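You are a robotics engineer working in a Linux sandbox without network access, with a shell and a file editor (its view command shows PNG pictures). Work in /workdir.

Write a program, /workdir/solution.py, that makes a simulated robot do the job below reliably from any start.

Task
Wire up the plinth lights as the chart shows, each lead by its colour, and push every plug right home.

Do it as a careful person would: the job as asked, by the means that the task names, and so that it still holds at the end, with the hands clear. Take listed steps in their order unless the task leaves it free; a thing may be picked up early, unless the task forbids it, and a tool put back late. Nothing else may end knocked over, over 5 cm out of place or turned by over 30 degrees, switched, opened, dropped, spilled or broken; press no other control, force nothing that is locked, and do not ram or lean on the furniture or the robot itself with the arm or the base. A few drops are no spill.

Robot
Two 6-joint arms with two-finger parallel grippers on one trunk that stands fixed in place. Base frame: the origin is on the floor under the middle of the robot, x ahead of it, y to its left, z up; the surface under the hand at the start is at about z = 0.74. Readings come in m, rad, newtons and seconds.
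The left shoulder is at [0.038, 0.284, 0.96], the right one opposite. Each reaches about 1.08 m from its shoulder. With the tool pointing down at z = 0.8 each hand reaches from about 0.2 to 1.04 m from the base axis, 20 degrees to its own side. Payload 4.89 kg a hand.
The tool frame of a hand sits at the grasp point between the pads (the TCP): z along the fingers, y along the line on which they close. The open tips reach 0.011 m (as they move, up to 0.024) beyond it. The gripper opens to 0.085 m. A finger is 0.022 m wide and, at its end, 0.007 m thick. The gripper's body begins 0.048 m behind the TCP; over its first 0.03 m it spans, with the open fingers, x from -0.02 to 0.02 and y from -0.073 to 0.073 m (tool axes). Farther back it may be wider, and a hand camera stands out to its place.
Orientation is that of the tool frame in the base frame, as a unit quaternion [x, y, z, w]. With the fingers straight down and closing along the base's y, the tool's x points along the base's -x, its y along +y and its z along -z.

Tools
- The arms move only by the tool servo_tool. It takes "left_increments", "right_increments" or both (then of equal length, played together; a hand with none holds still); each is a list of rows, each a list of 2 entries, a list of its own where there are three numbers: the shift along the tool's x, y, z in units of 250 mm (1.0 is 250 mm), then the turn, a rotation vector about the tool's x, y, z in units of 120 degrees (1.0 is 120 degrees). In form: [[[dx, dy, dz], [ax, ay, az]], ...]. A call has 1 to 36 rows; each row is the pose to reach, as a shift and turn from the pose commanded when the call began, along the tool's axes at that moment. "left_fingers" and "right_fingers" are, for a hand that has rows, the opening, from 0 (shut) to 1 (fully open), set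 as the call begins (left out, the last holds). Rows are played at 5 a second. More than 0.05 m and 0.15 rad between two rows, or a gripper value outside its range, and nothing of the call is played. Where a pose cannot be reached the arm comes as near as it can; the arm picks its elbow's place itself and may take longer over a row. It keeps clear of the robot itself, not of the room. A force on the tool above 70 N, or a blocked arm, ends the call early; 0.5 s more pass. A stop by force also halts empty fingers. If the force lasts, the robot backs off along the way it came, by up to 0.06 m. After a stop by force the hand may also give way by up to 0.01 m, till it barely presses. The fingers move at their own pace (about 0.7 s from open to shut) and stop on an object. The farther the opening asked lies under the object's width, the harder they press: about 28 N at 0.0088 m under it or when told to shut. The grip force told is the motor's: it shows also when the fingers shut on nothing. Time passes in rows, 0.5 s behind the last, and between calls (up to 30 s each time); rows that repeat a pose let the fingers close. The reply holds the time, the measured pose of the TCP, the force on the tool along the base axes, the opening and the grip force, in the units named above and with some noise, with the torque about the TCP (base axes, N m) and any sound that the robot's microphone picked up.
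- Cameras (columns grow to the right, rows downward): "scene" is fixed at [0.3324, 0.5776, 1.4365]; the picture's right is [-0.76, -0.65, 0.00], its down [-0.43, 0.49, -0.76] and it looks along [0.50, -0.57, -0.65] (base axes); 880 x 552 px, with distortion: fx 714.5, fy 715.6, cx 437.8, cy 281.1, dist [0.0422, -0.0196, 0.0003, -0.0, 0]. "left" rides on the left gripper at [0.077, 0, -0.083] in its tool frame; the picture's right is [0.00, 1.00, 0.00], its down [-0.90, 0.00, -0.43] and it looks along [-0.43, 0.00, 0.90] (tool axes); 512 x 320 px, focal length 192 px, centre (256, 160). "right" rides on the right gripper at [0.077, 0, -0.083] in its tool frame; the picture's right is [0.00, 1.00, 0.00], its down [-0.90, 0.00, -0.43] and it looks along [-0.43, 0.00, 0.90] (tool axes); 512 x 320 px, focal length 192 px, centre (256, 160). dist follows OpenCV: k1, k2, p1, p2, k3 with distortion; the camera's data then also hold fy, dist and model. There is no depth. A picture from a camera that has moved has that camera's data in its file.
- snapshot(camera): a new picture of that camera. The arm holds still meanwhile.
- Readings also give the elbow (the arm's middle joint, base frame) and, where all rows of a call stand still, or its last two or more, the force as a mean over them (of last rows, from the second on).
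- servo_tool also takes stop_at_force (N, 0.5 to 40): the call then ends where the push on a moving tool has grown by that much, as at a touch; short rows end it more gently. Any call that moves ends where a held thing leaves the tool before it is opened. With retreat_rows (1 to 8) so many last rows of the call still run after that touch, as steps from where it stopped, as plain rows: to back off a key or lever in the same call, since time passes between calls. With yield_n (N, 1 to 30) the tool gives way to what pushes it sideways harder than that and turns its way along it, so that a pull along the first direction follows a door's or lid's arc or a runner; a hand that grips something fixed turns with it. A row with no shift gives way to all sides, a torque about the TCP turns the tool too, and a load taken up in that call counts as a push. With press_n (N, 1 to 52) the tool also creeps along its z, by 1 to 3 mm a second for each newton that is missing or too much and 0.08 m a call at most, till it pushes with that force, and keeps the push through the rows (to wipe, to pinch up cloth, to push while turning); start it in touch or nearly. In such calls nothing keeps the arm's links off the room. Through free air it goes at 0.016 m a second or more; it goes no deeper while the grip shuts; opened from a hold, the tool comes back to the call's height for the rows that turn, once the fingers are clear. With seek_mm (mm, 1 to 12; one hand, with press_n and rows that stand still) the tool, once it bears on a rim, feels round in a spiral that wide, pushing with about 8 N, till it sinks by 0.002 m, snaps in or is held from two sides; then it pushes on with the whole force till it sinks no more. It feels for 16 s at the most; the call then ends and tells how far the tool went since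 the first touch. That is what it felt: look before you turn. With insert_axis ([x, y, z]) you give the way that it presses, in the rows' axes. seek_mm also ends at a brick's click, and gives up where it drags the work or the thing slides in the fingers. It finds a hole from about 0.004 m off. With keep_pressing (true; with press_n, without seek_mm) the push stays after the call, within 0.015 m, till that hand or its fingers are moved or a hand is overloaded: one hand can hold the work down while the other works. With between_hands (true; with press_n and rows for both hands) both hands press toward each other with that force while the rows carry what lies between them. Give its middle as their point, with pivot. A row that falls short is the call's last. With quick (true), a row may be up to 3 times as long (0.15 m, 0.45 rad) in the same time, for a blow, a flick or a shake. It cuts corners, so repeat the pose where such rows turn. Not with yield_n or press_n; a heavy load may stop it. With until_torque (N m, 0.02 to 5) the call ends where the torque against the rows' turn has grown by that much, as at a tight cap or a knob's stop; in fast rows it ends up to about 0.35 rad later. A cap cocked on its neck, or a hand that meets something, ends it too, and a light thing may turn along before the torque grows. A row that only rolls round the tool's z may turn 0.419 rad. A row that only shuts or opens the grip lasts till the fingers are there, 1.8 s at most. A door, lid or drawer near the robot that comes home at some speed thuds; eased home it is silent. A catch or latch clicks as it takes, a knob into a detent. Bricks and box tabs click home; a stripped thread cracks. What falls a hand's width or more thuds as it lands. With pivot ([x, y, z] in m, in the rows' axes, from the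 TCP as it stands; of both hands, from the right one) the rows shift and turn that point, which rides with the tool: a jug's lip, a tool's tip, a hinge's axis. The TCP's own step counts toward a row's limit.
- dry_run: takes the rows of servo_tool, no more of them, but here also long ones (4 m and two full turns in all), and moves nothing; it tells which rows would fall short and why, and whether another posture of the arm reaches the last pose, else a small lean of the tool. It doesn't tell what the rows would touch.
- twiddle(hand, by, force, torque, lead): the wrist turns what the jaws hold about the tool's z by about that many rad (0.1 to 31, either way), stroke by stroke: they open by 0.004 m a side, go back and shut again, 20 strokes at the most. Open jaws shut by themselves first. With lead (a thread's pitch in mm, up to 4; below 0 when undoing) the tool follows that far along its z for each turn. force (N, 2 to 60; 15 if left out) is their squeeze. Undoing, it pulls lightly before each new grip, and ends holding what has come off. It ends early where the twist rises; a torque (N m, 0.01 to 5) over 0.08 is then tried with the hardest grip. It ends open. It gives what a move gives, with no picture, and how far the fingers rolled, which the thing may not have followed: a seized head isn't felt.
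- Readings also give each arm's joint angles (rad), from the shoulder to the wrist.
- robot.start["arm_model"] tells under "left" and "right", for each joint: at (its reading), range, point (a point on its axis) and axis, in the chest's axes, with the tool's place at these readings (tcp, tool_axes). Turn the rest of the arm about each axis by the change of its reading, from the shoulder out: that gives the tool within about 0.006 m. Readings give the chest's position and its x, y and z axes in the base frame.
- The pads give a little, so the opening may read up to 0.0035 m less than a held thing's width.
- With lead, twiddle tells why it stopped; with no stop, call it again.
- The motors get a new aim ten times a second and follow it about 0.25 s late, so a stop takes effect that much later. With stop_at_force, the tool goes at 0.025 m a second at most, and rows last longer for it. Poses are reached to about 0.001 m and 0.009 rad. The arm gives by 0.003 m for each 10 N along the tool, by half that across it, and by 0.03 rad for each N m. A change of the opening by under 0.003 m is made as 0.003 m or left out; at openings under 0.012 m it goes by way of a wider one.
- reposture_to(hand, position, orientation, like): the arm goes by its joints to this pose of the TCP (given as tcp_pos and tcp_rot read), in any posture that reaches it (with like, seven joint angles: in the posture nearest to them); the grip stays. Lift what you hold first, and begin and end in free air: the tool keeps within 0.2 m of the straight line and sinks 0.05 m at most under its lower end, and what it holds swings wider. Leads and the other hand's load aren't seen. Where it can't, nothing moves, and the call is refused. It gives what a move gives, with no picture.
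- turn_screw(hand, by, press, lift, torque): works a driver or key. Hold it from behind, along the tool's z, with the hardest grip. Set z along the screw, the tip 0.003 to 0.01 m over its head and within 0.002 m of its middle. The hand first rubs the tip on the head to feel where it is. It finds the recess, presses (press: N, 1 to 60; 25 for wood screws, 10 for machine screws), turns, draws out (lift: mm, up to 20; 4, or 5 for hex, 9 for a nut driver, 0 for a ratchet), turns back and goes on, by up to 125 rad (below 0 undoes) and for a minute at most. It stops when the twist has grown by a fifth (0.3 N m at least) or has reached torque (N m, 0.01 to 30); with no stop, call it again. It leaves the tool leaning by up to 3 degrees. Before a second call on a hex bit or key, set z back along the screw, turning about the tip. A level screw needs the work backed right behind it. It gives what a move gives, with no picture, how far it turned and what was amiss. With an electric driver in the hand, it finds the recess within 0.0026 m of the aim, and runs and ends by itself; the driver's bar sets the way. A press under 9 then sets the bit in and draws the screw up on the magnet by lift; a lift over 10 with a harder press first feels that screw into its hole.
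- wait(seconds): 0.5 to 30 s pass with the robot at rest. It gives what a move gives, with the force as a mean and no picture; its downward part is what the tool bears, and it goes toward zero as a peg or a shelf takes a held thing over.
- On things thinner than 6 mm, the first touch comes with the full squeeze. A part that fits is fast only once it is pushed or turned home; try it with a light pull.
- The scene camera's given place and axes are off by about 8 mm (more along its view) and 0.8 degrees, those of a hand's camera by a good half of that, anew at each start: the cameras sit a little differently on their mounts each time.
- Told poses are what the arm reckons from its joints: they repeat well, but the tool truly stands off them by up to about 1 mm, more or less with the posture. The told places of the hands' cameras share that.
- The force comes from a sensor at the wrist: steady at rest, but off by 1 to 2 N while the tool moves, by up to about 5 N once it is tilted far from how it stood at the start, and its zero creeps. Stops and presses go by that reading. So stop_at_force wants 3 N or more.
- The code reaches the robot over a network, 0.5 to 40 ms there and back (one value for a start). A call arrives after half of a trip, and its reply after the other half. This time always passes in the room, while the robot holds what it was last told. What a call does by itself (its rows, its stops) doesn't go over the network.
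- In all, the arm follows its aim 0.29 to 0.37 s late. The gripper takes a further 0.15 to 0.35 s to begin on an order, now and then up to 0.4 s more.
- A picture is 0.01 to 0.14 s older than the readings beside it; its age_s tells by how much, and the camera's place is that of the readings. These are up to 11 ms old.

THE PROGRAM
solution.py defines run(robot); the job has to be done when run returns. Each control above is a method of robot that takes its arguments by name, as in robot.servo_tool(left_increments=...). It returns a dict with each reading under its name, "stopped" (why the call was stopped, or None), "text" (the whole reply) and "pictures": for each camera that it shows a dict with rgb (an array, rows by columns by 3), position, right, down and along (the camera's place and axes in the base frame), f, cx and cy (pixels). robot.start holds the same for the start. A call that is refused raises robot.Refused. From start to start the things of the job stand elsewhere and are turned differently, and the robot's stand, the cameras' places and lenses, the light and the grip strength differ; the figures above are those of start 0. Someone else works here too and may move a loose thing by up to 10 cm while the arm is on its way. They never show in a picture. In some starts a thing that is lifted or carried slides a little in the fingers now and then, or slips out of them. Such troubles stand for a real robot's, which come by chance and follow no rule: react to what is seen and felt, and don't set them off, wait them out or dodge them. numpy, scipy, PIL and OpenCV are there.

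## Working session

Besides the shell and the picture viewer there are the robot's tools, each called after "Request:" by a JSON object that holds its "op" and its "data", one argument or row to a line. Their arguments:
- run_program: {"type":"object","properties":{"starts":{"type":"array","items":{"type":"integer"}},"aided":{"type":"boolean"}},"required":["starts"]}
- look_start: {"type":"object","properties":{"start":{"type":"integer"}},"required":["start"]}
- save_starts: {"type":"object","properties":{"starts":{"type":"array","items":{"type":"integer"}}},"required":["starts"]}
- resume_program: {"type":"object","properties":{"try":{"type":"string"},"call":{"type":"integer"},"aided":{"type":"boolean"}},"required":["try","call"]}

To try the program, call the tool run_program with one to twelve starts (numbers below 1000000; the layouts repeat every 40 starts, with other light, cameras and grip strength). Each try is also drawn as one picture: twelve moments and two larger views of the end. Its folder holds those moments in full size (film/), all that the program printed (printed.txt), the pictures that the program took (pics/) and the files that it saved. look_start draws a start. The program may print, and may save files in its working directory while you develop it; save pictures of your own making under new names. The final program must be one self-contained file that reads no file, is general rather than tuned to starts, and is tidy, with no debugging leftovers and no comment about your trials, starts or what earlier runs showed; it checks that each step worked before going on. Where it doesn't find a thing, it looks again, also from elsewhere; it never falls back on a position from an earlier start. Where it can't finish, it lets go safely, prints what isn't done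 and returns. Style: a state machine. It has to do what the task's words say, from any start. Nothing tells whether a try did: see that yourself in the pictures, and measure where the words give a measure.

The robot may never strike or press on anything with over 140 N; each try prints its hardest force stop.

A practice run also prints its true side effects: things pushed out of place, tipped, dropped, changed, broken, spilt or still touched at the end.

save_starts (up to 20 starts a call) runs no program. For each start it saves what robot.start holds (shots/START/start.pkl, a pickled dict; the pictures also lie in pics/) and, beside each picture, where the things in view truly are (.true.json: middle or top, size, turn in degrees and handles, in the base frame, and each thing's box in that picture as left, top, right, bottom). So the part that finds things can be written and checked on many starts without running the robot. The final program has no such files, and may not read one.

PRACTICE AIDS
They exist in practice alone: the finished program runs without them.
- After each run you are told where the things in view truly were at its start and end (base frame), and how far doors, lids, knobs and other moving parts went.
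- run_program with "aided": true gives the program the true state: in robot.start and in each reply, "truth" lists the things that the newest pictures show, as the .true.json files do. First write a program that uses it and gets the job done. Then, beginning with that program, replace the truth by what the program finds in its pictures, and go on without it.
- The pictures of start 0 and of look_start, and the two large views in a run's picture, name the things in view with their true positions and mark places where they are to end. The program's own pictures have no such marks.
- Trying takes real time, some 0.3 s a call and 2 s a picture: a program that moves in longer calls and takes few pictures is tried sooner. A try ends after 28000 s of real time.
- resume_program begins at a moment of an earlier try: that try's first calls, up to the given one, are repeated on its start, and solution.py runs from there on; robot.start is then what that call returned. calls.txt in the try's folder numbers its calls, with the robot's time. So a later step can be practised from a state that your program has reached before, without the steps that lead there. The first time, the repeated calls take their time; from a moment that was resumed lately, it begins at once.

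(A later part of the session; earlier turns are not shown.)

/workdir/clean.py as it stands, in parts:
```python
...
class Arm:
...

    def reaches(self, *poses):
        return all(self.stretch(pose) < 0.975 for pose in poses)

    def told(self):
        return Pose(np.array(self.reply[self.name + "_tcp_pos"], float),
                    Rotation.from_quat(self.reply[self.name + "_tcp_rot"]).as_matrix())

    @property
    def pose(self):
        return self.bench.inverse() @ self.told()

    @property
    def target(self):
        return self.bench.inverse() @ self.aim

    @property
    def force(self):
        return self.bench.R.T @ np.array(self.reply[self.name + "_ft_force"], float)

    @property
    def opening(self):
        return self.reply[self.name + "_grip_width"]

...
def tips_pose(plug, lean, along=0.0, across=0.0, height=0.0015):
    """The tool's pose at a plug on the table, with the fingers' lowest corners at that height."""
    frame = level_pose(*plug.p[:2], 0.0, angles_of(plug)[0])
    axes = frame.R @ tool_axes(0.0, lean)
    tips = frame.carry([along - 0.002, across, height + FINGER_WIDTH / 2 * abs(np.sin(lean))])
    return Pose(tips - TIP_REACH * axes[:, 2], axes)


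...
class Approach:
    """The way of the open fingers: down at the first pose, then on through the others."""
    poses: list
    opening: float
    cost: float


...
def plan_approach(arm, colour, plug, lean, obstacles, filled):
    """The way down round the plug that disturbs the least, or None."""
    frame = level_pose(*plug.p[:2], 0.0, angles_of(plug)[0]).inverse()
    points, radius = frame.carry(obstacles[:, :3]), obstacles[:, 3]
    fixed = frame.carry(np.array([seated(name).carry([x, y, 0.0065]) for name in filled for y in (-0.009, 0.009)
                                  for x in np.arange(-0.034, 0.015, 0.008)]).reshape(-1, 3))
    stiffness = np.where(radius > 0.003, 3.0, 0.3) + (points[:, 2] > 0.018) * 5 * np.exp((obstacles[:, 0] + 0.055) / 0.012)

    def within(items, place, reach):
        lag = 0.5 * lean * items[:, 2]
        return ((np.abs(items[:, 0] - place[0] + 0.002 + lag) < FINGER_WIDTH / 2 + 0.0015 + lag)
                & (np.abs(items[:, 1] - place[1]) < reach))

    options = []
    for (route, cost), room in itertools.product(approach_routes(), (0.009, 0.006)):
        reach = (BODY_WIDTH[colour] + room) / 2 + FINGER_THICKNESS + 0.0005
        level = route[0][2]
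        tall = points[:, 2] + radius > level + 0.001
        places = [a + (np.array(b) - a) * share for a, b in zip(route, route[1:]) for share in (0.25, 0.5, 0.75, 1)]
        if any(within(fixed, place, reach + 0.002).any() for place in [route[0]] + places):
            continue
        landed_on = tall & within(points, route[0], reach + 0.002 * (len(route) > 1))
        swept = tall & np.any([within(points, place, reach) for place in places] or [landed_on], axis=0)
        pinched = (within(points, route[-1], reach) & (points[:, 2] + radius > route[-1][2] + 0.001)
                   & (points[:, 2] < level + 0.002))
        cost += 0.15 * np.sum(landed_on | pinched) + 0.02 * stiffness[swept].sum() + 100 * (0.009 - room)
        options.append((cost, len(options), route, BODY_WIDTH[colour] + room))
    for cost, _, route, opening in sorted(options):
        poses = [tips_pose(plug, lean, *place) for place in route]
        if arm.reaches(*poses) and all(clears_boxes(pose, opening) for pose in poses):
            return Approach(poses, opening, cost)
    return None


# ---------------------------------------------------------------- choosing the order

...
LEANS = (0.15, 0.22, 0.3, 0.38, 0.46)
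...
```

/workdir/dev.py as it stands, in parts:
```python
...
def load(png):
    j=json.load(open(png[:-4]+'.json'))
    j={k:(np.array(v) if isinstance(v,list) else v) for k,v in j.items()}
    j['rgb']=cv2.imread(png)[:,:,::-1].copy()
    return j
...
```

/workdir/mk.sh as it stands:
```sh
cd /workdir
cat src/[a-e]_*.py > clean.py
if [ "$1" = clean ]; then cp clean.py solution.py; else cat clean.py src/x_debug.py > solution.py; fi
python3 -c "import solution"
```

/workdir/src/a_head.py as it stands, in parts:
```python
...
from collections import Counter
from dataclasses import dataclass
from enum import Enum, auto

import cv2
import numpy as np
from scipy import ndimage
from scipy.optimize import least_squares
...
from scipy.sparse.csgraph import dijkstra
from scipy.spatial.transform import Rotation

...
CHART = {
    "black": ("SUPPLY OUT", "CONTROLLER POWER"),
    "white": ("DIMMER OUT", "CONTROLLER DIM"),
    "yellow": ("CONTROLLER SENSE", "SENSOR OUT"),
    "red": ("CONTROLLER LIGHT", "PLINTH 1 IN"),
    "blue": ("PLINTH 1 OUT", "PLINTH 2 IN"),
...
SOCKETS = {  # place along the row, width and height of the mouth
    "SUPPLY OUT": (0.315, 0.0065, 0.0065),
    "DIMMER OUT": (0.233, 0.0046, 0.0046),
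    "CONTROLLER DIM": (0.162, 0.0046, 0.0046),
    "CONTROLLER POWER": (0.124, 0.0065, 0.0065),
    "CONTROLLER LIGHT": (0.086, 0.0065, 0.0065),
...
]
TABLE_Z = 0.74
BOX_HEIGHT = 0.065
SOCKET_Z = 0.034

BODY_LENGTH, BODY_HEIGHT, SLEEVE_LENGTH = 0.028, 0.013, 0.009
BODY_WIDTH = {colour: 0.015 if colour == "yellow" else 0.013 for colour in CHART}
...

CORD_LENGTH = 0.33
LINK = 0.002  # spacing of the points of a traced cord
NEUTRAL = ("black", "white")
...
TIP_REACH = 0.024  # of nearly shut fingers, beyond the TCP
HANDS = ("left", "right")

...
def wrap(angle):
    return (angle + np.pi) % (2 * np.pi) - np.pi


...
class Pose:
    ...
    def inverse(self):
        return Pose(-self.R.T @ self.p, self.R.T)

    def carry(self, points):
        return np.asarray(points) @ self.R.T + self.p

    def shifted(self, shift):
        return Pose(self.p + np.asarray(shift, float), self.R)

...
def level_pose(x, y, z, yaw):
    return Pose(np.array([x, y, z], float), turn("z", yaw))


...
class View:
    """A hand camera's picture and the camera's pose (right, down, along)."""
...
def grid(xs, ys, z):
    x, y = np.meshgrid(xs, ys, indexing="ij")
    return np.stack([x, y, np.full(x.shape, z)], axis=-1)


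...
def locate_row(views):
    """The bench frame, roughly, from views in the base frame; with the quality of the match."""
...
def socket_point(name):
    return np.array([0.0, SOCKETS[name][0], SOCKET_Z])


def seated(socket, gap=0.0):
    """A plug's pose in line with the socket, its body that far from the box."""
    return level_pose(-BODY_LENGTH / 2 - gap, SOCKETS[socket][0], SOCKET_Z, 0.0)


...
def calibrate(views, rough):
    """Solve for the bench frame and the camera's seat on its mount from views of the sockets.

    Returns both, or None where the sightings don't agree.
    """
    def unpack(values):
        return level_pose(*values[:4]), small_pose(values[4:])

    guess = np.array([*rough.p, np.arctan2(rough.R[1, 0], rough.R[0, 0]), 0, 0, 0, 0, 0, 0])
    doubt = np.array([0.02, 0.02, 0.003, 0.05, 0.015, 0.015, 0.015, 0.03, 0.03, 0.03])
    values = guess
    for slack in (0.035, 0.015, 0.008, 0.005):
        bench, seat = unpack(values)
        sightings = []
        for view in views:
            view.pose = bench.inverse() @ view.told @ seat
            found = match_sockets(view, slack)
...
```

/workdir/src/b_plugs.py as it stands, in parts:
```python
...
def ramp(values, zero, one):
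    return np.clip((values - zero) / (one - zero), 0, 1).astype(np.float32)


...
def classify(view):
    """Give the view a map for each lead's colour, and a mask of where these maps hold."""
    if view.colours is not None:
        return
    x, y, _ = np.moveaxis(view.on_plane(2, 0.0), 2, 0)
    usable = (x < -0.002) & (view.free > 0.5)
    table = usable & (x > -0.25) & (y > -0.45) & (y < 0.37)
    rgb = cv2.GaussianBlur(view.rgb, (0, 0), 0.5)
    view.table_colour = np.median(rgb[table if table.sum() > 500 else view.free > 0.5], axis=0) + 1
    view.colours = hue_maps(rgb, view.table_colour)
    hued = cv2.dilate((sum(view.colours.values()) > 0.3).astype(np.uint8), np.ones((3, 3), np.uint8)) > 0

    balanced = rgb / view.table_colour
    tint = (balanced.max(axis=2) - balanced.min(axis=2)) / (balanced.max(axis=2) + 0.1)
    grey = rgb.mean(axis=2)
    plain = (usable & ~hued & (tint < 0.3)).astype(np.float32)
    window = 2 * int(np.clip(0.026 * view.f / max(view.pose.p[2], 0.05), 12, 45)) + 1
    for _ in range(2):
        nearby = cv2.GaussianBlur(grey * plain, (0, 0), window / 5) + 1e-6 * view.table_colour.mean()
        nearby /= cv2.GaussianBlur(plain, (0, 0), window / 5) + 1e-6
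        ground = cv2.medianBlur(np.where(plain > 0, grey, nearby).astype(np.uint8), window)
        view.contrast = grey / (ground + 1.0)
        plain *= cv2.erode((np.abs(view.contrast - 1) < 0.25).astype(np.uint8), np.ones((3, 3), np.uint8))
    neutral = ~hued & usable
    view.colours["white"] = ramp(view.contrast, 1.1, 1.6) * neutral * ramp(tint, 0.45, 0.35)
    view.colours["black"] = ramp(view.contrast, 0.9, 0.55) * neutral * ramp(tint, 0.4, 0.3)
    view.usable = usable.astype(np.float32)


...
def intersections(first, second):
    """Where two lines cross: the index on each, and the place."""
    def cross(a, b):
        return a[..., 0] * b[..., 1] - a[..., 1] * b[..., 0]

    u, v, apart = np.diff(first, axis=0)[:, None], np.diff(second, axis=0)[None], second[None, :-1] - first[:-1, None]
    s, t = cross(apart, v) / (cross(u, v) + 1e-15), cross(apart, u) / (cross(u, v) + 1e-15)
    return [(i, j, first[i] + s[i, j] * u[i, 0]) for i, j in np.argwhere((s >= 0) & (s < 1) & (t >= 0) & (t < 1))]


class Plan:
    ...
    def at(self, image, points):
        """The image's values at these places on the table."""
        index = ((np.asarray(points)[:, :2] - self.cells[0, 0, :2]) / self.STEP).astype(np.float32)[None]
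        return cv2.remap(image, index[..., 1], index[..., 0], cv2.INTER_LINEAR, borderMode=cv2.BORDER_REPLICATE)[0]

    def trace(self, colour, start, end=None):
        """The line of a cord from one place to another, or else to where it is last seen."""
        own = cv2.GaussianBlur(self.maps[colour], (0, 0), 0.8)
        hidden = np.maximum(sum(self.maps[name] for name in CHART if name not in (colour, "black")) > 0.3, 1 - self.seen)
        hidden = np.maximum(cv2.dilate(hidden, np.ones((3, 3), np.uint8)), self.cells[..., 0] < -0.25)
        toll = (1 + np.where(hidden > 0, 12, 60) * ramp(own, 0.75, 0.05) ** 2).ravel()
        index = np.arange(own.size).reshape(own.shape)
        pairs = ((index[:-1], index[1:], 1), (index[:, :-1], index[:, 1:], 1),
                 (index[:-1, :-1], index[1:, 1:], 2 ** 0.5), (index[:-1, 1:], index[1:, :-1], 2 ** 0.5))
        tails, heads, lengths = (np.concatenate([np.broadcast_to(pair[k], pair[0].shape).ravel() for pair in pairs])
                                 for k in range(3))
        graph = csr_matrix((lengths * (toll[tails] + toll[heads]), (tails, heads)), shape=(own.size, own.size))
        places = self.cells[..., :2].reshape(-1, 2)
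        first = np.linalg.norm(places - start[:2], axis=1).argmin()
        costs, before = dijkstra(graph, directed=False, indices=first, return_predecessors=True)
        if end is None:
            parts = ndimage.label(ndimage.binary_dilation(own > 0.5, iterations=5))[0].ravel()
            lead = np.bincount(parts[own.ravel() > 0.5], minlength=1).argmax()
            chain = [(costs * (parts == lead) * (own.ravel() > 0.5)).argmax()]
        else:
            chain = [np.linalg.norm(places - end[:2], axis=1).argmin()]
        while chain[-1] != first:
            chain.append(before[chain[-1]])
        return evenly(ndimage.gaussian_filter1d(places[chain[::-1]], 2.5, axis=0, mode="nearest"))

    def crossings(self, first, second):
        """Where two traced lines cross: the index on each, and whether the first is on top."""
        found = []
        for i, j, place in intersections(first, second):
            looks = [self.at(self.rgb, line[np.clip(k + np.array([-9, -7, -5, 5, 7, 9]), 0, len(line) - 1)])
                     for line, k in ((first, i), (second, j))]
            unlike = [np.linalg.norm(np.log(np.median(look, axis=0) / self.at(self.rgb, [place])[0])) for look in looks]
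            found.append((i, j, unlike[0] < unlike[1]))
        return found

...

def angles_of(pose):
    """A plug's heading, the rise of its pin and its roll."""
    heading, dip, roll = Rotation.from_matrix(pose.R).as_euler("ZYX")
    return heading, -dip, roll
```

View /workdir/v/a.png

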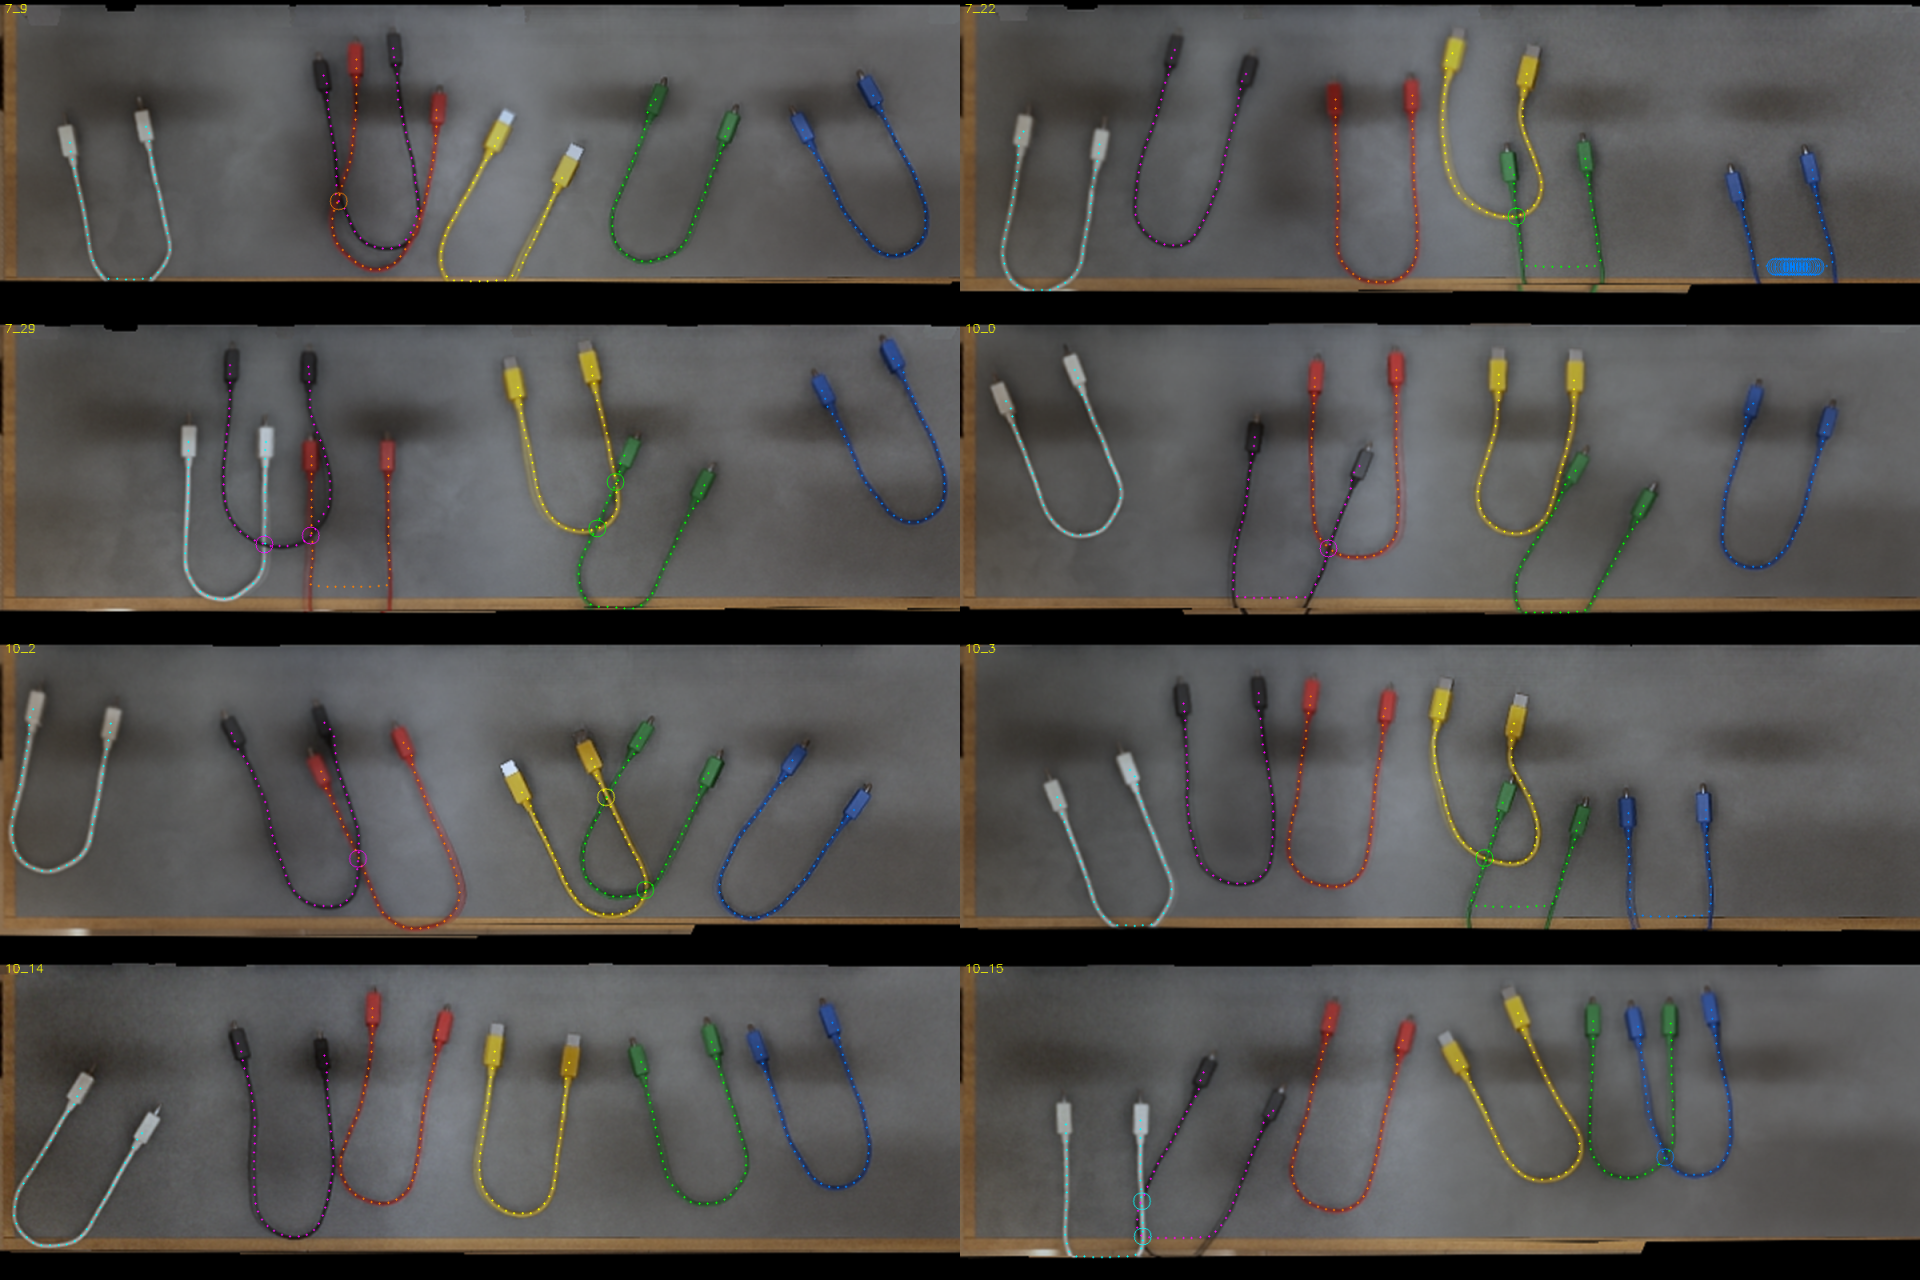

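```bash
cd /workdir && cp -r src src_v1 && python3 - <<'EOF'
s=open('src/a_head.py').read()
s=s.replace("CORD_LENGTH = 0.33\n",'CORD_LENGTH = {colour: 0.35 if colour in ("black", "red") else 0.294 for colour in CHART}\n')
s=s.replace("import numpy as np\n","import numpy as np\n").replace("from dataclasses import dataclass\n","from dataclasses import dataclass\n")
open('src/a_head.py','w').write(s)

s=open('src/b_plugs.py').read()
s=s.replace('''    s, t = cross(apart, v) / (cross(u, v) + 1e-15), cross(apart, u) / (cross(u, v) + 1e-15)
''','''    slant = np.where(np.abs(cross(u, v)) > 1e-9, cross(u, v), np.inf)
    s, t = cross(apart, v) / slant, cross(apart, u) / slant
''').replace("(s >= 0) & (s < 1) & (t >= 0) & (t < 1)","(s > 0) & (s <= 1) & (t > 0) & (t <= 1)")
s=s.replace('''        for i, j, place in intersections(first, second):
            looks''','''        for i, j, place in intersections(first, second):
            if place[0] < TABLE_FRONT:
                continue
            looks''').replace("self.cells[..., 0] < -0.25)","self.cells[..., 0] < TABLE_FRONT)").replace("(x > -0.25)","(x > TABLE_FRONT)")
s=s.replace('''        hidden = np.maximum(cv2.dilate(hidden, np.ones((3, 3), np.uint8)), self.cells[..., 0] < TABLE_FRONT)
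''','''        hidden = np.maximum(cv2.dilate(hidden, np.ones((3, 3), np.uint8)), self.cells[..., 0] < TABLE_FRONT - 0.005)
''')
open('src/b_plugs.py','w').write(s)
s=open('src/a_head.py').read()
s=s.replace("TABLE_Z = 0.74\n","TABLE_Z = 0.74\nTABLE_FRONT = -0.25\n")
open('src/a_head.py','w').write(s)

s=open('src/d_grasp.py').read()
s=s[:s.index('# ---------------------------------------------------------------- choosing the order')].rstrip()+'\n'
s=s.replace('''    """The tool's pose at a plug on the table, with the fingers' lowest corners at that height."""
    frame = level_pose(*plug.p[:2], 0.0, angles_of(plug)[0])
''','''    """The tool's pose at a plug, with the fingers' lowest corners that high above its underside."""
    frame = plug.shifted([0, 0, -BODY_HEIGHT / 2])
''')
s=s.replace('''    opening: float
    cost: float
''','''    opening: float
    back_out: float = 0.0  # how far the plug has to be drawn back from under a cord before it is lifted
''')
s=s.replace('''    frame = level_pose(*plug.p[:2], 0.0, angles_of(plug)[0]).inverse()
''','''    frame = plug.shifted([0, 0, -BODY_HEIGHT / 2]).inverse()
''')
s=s.replace('''    options = []
    for (route''','''    on_nose = within(points, (0.022, 0.0), BODY_WIDTH[colour] / 2) & (points[:, 2] > 0.008)
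    options = []
    for (route''')
s=s.replace('''        options.append((cost, len(options), route, BODY_WIDTH[colour] + room))
    for cost, _, route, opening in sorted(options):''','''        back_out = 0.035 - min(route[0][0], 0) if np.sum(on_nose | swept & (route[0][0] < -0.005)) > 4 else 0.0
        options.append((cost + 25 * back_out, len(options), route, BODY_WIDTH[colour] + room, back_out))
    for _, _, route, opening, back_out in sorted(options):''')
s=s.replace("return Approach(poses, opening, cost)","return Approach(poses, opening, back_out)")
open('src/d_grasp.py','w').write(s)
s=open('src/b_plugs.py').read()
s=s[:s.index('def angles_of')].rstrip()+'\n\n'
open('src/b_plugs.py','w').write(s)
s=open('src/a_head.py').read()
s=s.replace('''    def shifted(self, shift):''','''    @property
    def heading(self):
        return np.arctan2(self.R[1, 0], self.R[0, 0])

    def at_height(self, z):
        return Pose(np.array([*self.p[:2], z]), self.R)

    def shifted(self, shift):''').replace("np.arctan2(rough.R[1, 0], rough.R[0, 0])","rough.heading")
open('src/a_head.py','w').write(s)
EOF
git mv 2>/dev/null; mv src/e_job.py src/f_job.py; sed -i 's/\[a-e\]/[a-f]/' mk.sh
cat > src/e_order.py <<'EOF'


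# ---------------------------------------------------------------- how the leads lie

def cord_end(plug):
    return plug.carry([-BODY_LENGTH / 2 - SLEEVE_LENGTH, 0, 0])[:2]


def on_table(place, direction):
    return level_pose(*place, BODY_HEIGHT / 2, np.arctan2(direction[1], direction[0]))


@dataclass
class Errand:
    """One plug on its way to a socket, or to a better spot on the table."""
    colour: str
    socket: str
    plug: Pose
    spot: Pose = None
    arm: Arm = None
    lean: float = 0.0
    approach: Approach = None
    held: Pose = None  # the plug in the tool frame


@dataclass
class Crossing:
    index: int  # along the lead's line
    other: str
    on_top: bool


class Layout:
    """Where the leads lie: their loose plugs, their lines and how these cross."""

    def __init__(self, plan, empty):
        self.plan = plan
        self.wanted = {colour: [name for name in sockets if name in empty] for colour, sockets in CHART.items()}
        self.loose, self.lines = {}, {}
        for colour, sockets in CHART.items():
            wanted = self.wanted[colour]
            self.loose[colour] = [plug for score, plug in plan.plugs(colour, len(wanted)) if score > 0.5] if wanted else []
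            ends = [cord_end(seated(name)) for name in sockets if name not in wanted] + [plug.p for plug in self.loose[colour]]
            line = plan.trace(colour, *ends) if ends else []
            if len(line) > 20:
                self.lines[colour] = line
        self.crossings = {colour: [] for colour in CHART}
        for first, second in itertools.combinations(self.lines, 2):
            for i, j, on_top in plan.crossings(self.lines[first], self.lines[second]):
                self.crossings[first].append(Crossing(i, second, on_top))
                self.crossings[second].append(Crossing(j, first, not on_top))

    def missing(self):
        return [colour for colour in CHART if len(self.loose[colour]) < len(self.wanted[colour])]

    def lies_on(self, upper, lower):
        return any(crossing.on_top and crossing.other == lower for crossing in self.crossings[upper])

    def from_plug(self, colour, plug):
        """The lead's line and its crossings, both in their order from this plug on."""
        line, crossings = self.lines.get(colour, plug.p[None, :2]), self.crossings[colour]
        if np.linalg.norm(line[0] - plug.p[:2]) > np.linalg.norm(line[-1] - plug.p[:2]):
            line, crossings = line[::-1], [Crossing(len(line) - 1 - c.index, c.other, c.on_top) for c in crossings]
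        return line, sorted(crossings, key=lambda crossing: crossing.index)

    def others(self, colour):
        return [line for name, line in self.lines.items() if name != colour]

    def room(self, colour, places):
        """How far these places are from the other leads."""
        return cKDTree(np.vstack(self.others(colour) + [[1.0, 0.0]])).query(places)[0]

    def awkwardness(self, colour, places):
        """How badly a plug would lie at these places: near other leads, the boxes or an edge."""
        x, y = np.moveaxis(places, -1, 0)
        return (2 * ramp(self.room(colour, places), 0.035, 0.012)
                + 5 * (ramp(x, -0.085, -0.04) + ramp(x, -0.18, -0.23) + ramp(y, 0.33, 0.38) + ramp(y, -0.42, -0.47)))

    def free_spot(self, colour, socket):
        """A place to lay a plug down before its socket."""
        places = grid(np.arange(-0.13, -0.06, 0.005), np.arange(-0.05, 0.05, 0.005), 0)[..., :2].reshape(-1, 2)
        costs = self.awkwardness(colour, places + socket_point(socket)[:2]) + 10 * np.linalg.norm(places, axis=1)
        return on_table(places[costs.argmin()] + socket_point(socket)[:2], (1, 0))

    def too_short(self, errand):
        """Whether the cord, held under a lead that is plugged in, wouldn't reach over it to the socket."""
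        line, crossings = self.from_plug(errand.colour, errand.plug)
        held = [line[c.index] for c in crossings if not c.on_top and len(self.wanted[c.other]) < 2]
        ends = [cord_end(seated(name)) for name in CHART[errand.colour]]
        return len(self.wanted[errand.colour]) == 1 and any(
            np.linalg.norm(place - ends, axis=1).sum() > CORD_LENGTH[errand.colour] + 0.045 for place in held)

    def unlinking(self):
        """An errand that parts two loose leads which are hooked into each other, or None."""
        options = []
        for colour in CHART:
            for plug in self.loose[colour]:
                line, crossings = self.from_plug(colour, plug)
                under = [c for c in crossings if not c.on_top and self.wanted[c.other] and self.lies_on(colour, c.other)]
                if not under or not any(c.other == under[0].other and c.index < under[0].index for c in crossings):
                    continue
                pivot = line[under[0].index]
                for heading, share in itertools.product(np.radians(np.arange(-70, 71, 5)), (1.0, 0.85)):
                    direction = np.array([np.cos(heading), np.sin(heading)])
                    way = pivot + np.outer(np.linspace(0.012, share * under[0].index * LINK + 0.02, 9), direction)
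                    place = way[-1] - 0.02 * direction
                    if not intersections(way, self.lines[under[0].other]):
                        cost = (self.awkwardness(colour, place) + sum(len(intersections(way, other)) for other in self.others(colour))
                                + 5 * np.linalg.norm(place - plug.p[:2]) + 2 * (1 - share) + 0.3 * abs(heading))
                        options.append((cost, len(options), Errand(colour, None, plug, on_table(place, direction))))
        return min(options)[2] if options else None


# ---------------------------------------------------------------- drawing a plug out by its cord

def dragged(line, goals):
    """How a stretch of cord comes to lie when its first point is drawn to each of the goals."""
    lines = np.repeat(line[None], len(goals), axis=0)
    links = np.linalg.norm(np.diff(line, axis=0), axis=1)
    for share in np.linspace(0, 1, 16):
        lines[:, 0] = line[0] + share * (goals - line[0])
        for k, link in enumerate(links):
            step = lines[:, k + 1] - lines[:, k]
            lines[:, k + 1] = lines[:, k] + step * np.minimum(1, link / np.linalg.norm(step, axis=1))[:, None]
    return lines


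def plan_tugs(layout, errand):
    """Ways to draw the plug into the open by its cord, the best first: the tool's pose before and after."""
    colour, options = errand.colour, []
    line, _ = layout.from_plug(colour, errand.plug)
    swerves, lengths = np.array(list(itertools.product(np.radians(np.arange(-60, 61, 20)), (0.04, 0.06, 0.085, 0.11, 0.14)))).T
    for k in range(24, len(line) - 30, 4):
        rest = np.delete(line, np.s_[k - 15:k + 16], axis=0)
        room = min(layout.room(colour, line[k]), np.linalg.norm(rest - line[k], axis=1).min())
        if room < 0.019 or not TABLE_FRONT + 0.01 < line[k, 0] < -0.07 or layout.plan.at(layout.plan.maps[colour], line[k:k + 1]) < 0.3:
            continue
        course = on_table(line[k], line[k + 4] - line[k - 4]).heading
        goals = line[k] + lengths[:, None] * np.column_stack([np.cos(course + swerves), np.sin(course + swerves)])
        for swerve, length, goal, stretch in zip(swerves, lengths, goals, dragged(line[k::-4], goals)):
            slack = (len(line) - k) * LINK - np.linalg.norm(goal - line[-1])
            if (slack < 0.02 or not (TABLE_FRONT < goal[0] < -0.07 and -0.45 < goal[1] < 0.37)
                    or layout.room(colour, np.linspace(line[k], goal, 12)).min() < 0.012):
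                continue
            plug = on_table(stretch[-1], stretch[-1] - stretch[-4])
            cost = (layout.awkwardness(colour, plug.p[:2]) + 3 * ramp(abs(plug.heading), 0.8, 2.4)
                    + sum(len(intersections(stretch, other)) for other in layout.others(colour))
                    + 6 * abs(plug.p[1] - SOCKETS[errand.socket][0]) + 2 * ramp(room, 0.03, 0.019)
                    + 3 * length + 3 * k * LINK + 0.3 * abs(swerve))
            yaw = wrap(2 * (course + swerve / 4)) / 2 - swerve / 4
            options.append((cost, len(options), level_pose(*line[k], BODY_HEIGHT / 2, yaw),
                            level_pose(*goal, BODY_HEIGHT / 2 + 0.008, yaw + swerve / 2)))
    return [[tips_pose(place, LEANS[0], 0.002, height=0.0005) for place in option[2:]] for option in sorted(options)]


# ---------------------------------------------------------------- choosing the order

def cord_path(colour, first, second):
    """How a cord would run between two plugs, seen from above."""
    ends = [cord_end(first), cord_end(second)]
    t = np.linspace(0, 1, 60)[:, None]
    for reach in np.arange(0.02, 0.3, 0.005):
        inner = [end - reach * plug.R[:2, 0] for end, plug in zip(ends, (first, second))]
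        path = (1 - t) ** 3 * ends[0] + 3 * t * (1 - t) * ((1 - t) * inner[0] + t * inner[1]) + t ** 3 * ends[1]
        if np.linalg.norm(np.diff(path, axis=0), axis=1).sum() > CORD_LENGTH[colour]:
            break
    return np.vstack([first.p[:2], path, second.p[:2]])


def cover_cost(path, errand):
    """How much a cord that hangs from a socket would be in the way of the errand."""
    place, goal = errand.plug.p[:2], SOCKETS[errand.socket][0]
    cost = ramp(np.linalg.norm(path - place, axis=1).min(), 0.032, 0.01) * (1 + 3 * ramp(place[0], -0.085, -0.05))
    if cv2.pointPolygonTest(path.astype(np.float32), tuple(place), False) > 0:
        cost += ramp(max(path[:, 1].min() - goal, goal - path[:, 1].max()), -0.01, 0.15) * 1.5
    return float(cost)


def crowding(points, plug):
    """How much of something lies where the fingers have to go round the plug."""
    along, across, _ = plug.inverse().carry(points).T
    return float(np.clip((np.sum((np.abs(along + 0.002) < 0.013) & (np.abs(across) < 0.018)) - 10) / 40, 0, 2))


def errands_for(colour, plugs, sockets):
    """Pair plugs with sockets so that the lead doesn't cross itself."""
    if len(plugs) == 2:
        forward = plugs[0].R[:, 0] + plugs[1].R[:, 0] + [0.5, 0, 0]
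        plugs = sorted(plugs, key=lambda plug: np.cross(plug.p, forward)[2])
    elif plugs:
        sockets = sorted(sockets, key=lambda name: abs(SOCKETS[name][0] - plugs[0].p[1]))
    return [Errand(colour, socket, plug) for plug, socket in zip(plugs, sockets)]


def hindrances(layout, errands, colour):
    """For each set of this lead's errands done (as bits), what it adds to the cost of each errand."""
    own = [k for k, errand in enumerate(errands) if errand.colour == colour]
    points, table = layout.plan.points(colour), {}
    for done in itertools.chain(*(itertools.combinations(own, count) for count in range(len(own) + 1))):
        ends = {name: seated(name) for name in CHART[colour]}
        ends.update({errands[k].socket: errands[k].plug for k in own if k not in done})
        path = cord_path(colour, *ends.values())
        to_do = len(own) - len(done)
        costs = []
        for errand in errands:
            if errand.colour == colour:
                after = {**ends, errand.socket: seated(errand.socket)}
                left, right = (after[name].p[1] for name in CHART[colour])
                strain = ramp(left - right, CORD_LENGTH[colour] - 0.09, CORD_LENGTH[colour])
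                costs.append(0.0 if to_do < 2 else 1.2 * ramp(left - right, 0.06, -0.02) + strain)
            else:
                burden = 3.0 * (to_do > 0 and layout.lies_on(colour, errand.colour))
                in_the_way = crowding(points, errand.plug) if to_do == 2 else cover_cost(path, errand)
                costs.append(burden + in_the_way + 0.6 * (to_do == 1))
        table[sum(1 << k for k in done)] = np.array(costs)
    return sum(1 << k for k in own), table


def rank_errands(layout, errands):
    """What all the errands would cost, in their best order, with each of them done first."""
    tables = [hindrances(layout, errands, colour) for colour in {errand.colour for errand in errands}]
    rest, totals = np.zeros(1 << len(errands)), []
    for done in range(len(rest) - 2, -1, -1):
        costs = sum(table[done & bits] for bits, table in tables)
        totals = [np.inf if done >> k & 1 else cost + rest[done | 1 << k] for k, cost in enumerate(costs)]
        rest[done] = min(totals)
    return totals
EOF
sed -i 's/^from scipy.spatial.transform/from scipy.spatial import cKDTree\nfrom scipy.spatial.transform/; s/^HANDS = ("left", "right")/HANDS = ("left", "right")\nLEANS = (0.15, 0.22, 0.3, 0.38, 0.46)  # of the fingers, forward; more lean gives more reach/' src/a_head.py
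python3 - <<'EOF'
import pickle,glob,sys
sys.path.insert(0,'/workdir')
import clean as S
print([round(S.locate_row([S.View(p['pictures'][n]) for n in S.HANDS])[0],2) for p in (pickle.load(open(f,'rb')) for f in sorted(glob.glob('/workdir/shots/*/start.pkl')))])
EOF
```

```text
[0.66, 0.69, 0.59, 0.68, 0.69, 0.63, 0.59, 0.59, 0.65, 0.75, 0.73, 0.59, 0.64, 0.57, 0.72, 0.7, 0.58, 0.77, 0.68, 0.7, 0.69, 0.67, 0.7, 0.65, 0.7, 0.71, 0.62, 0.68, 0.61, 0.74]
```

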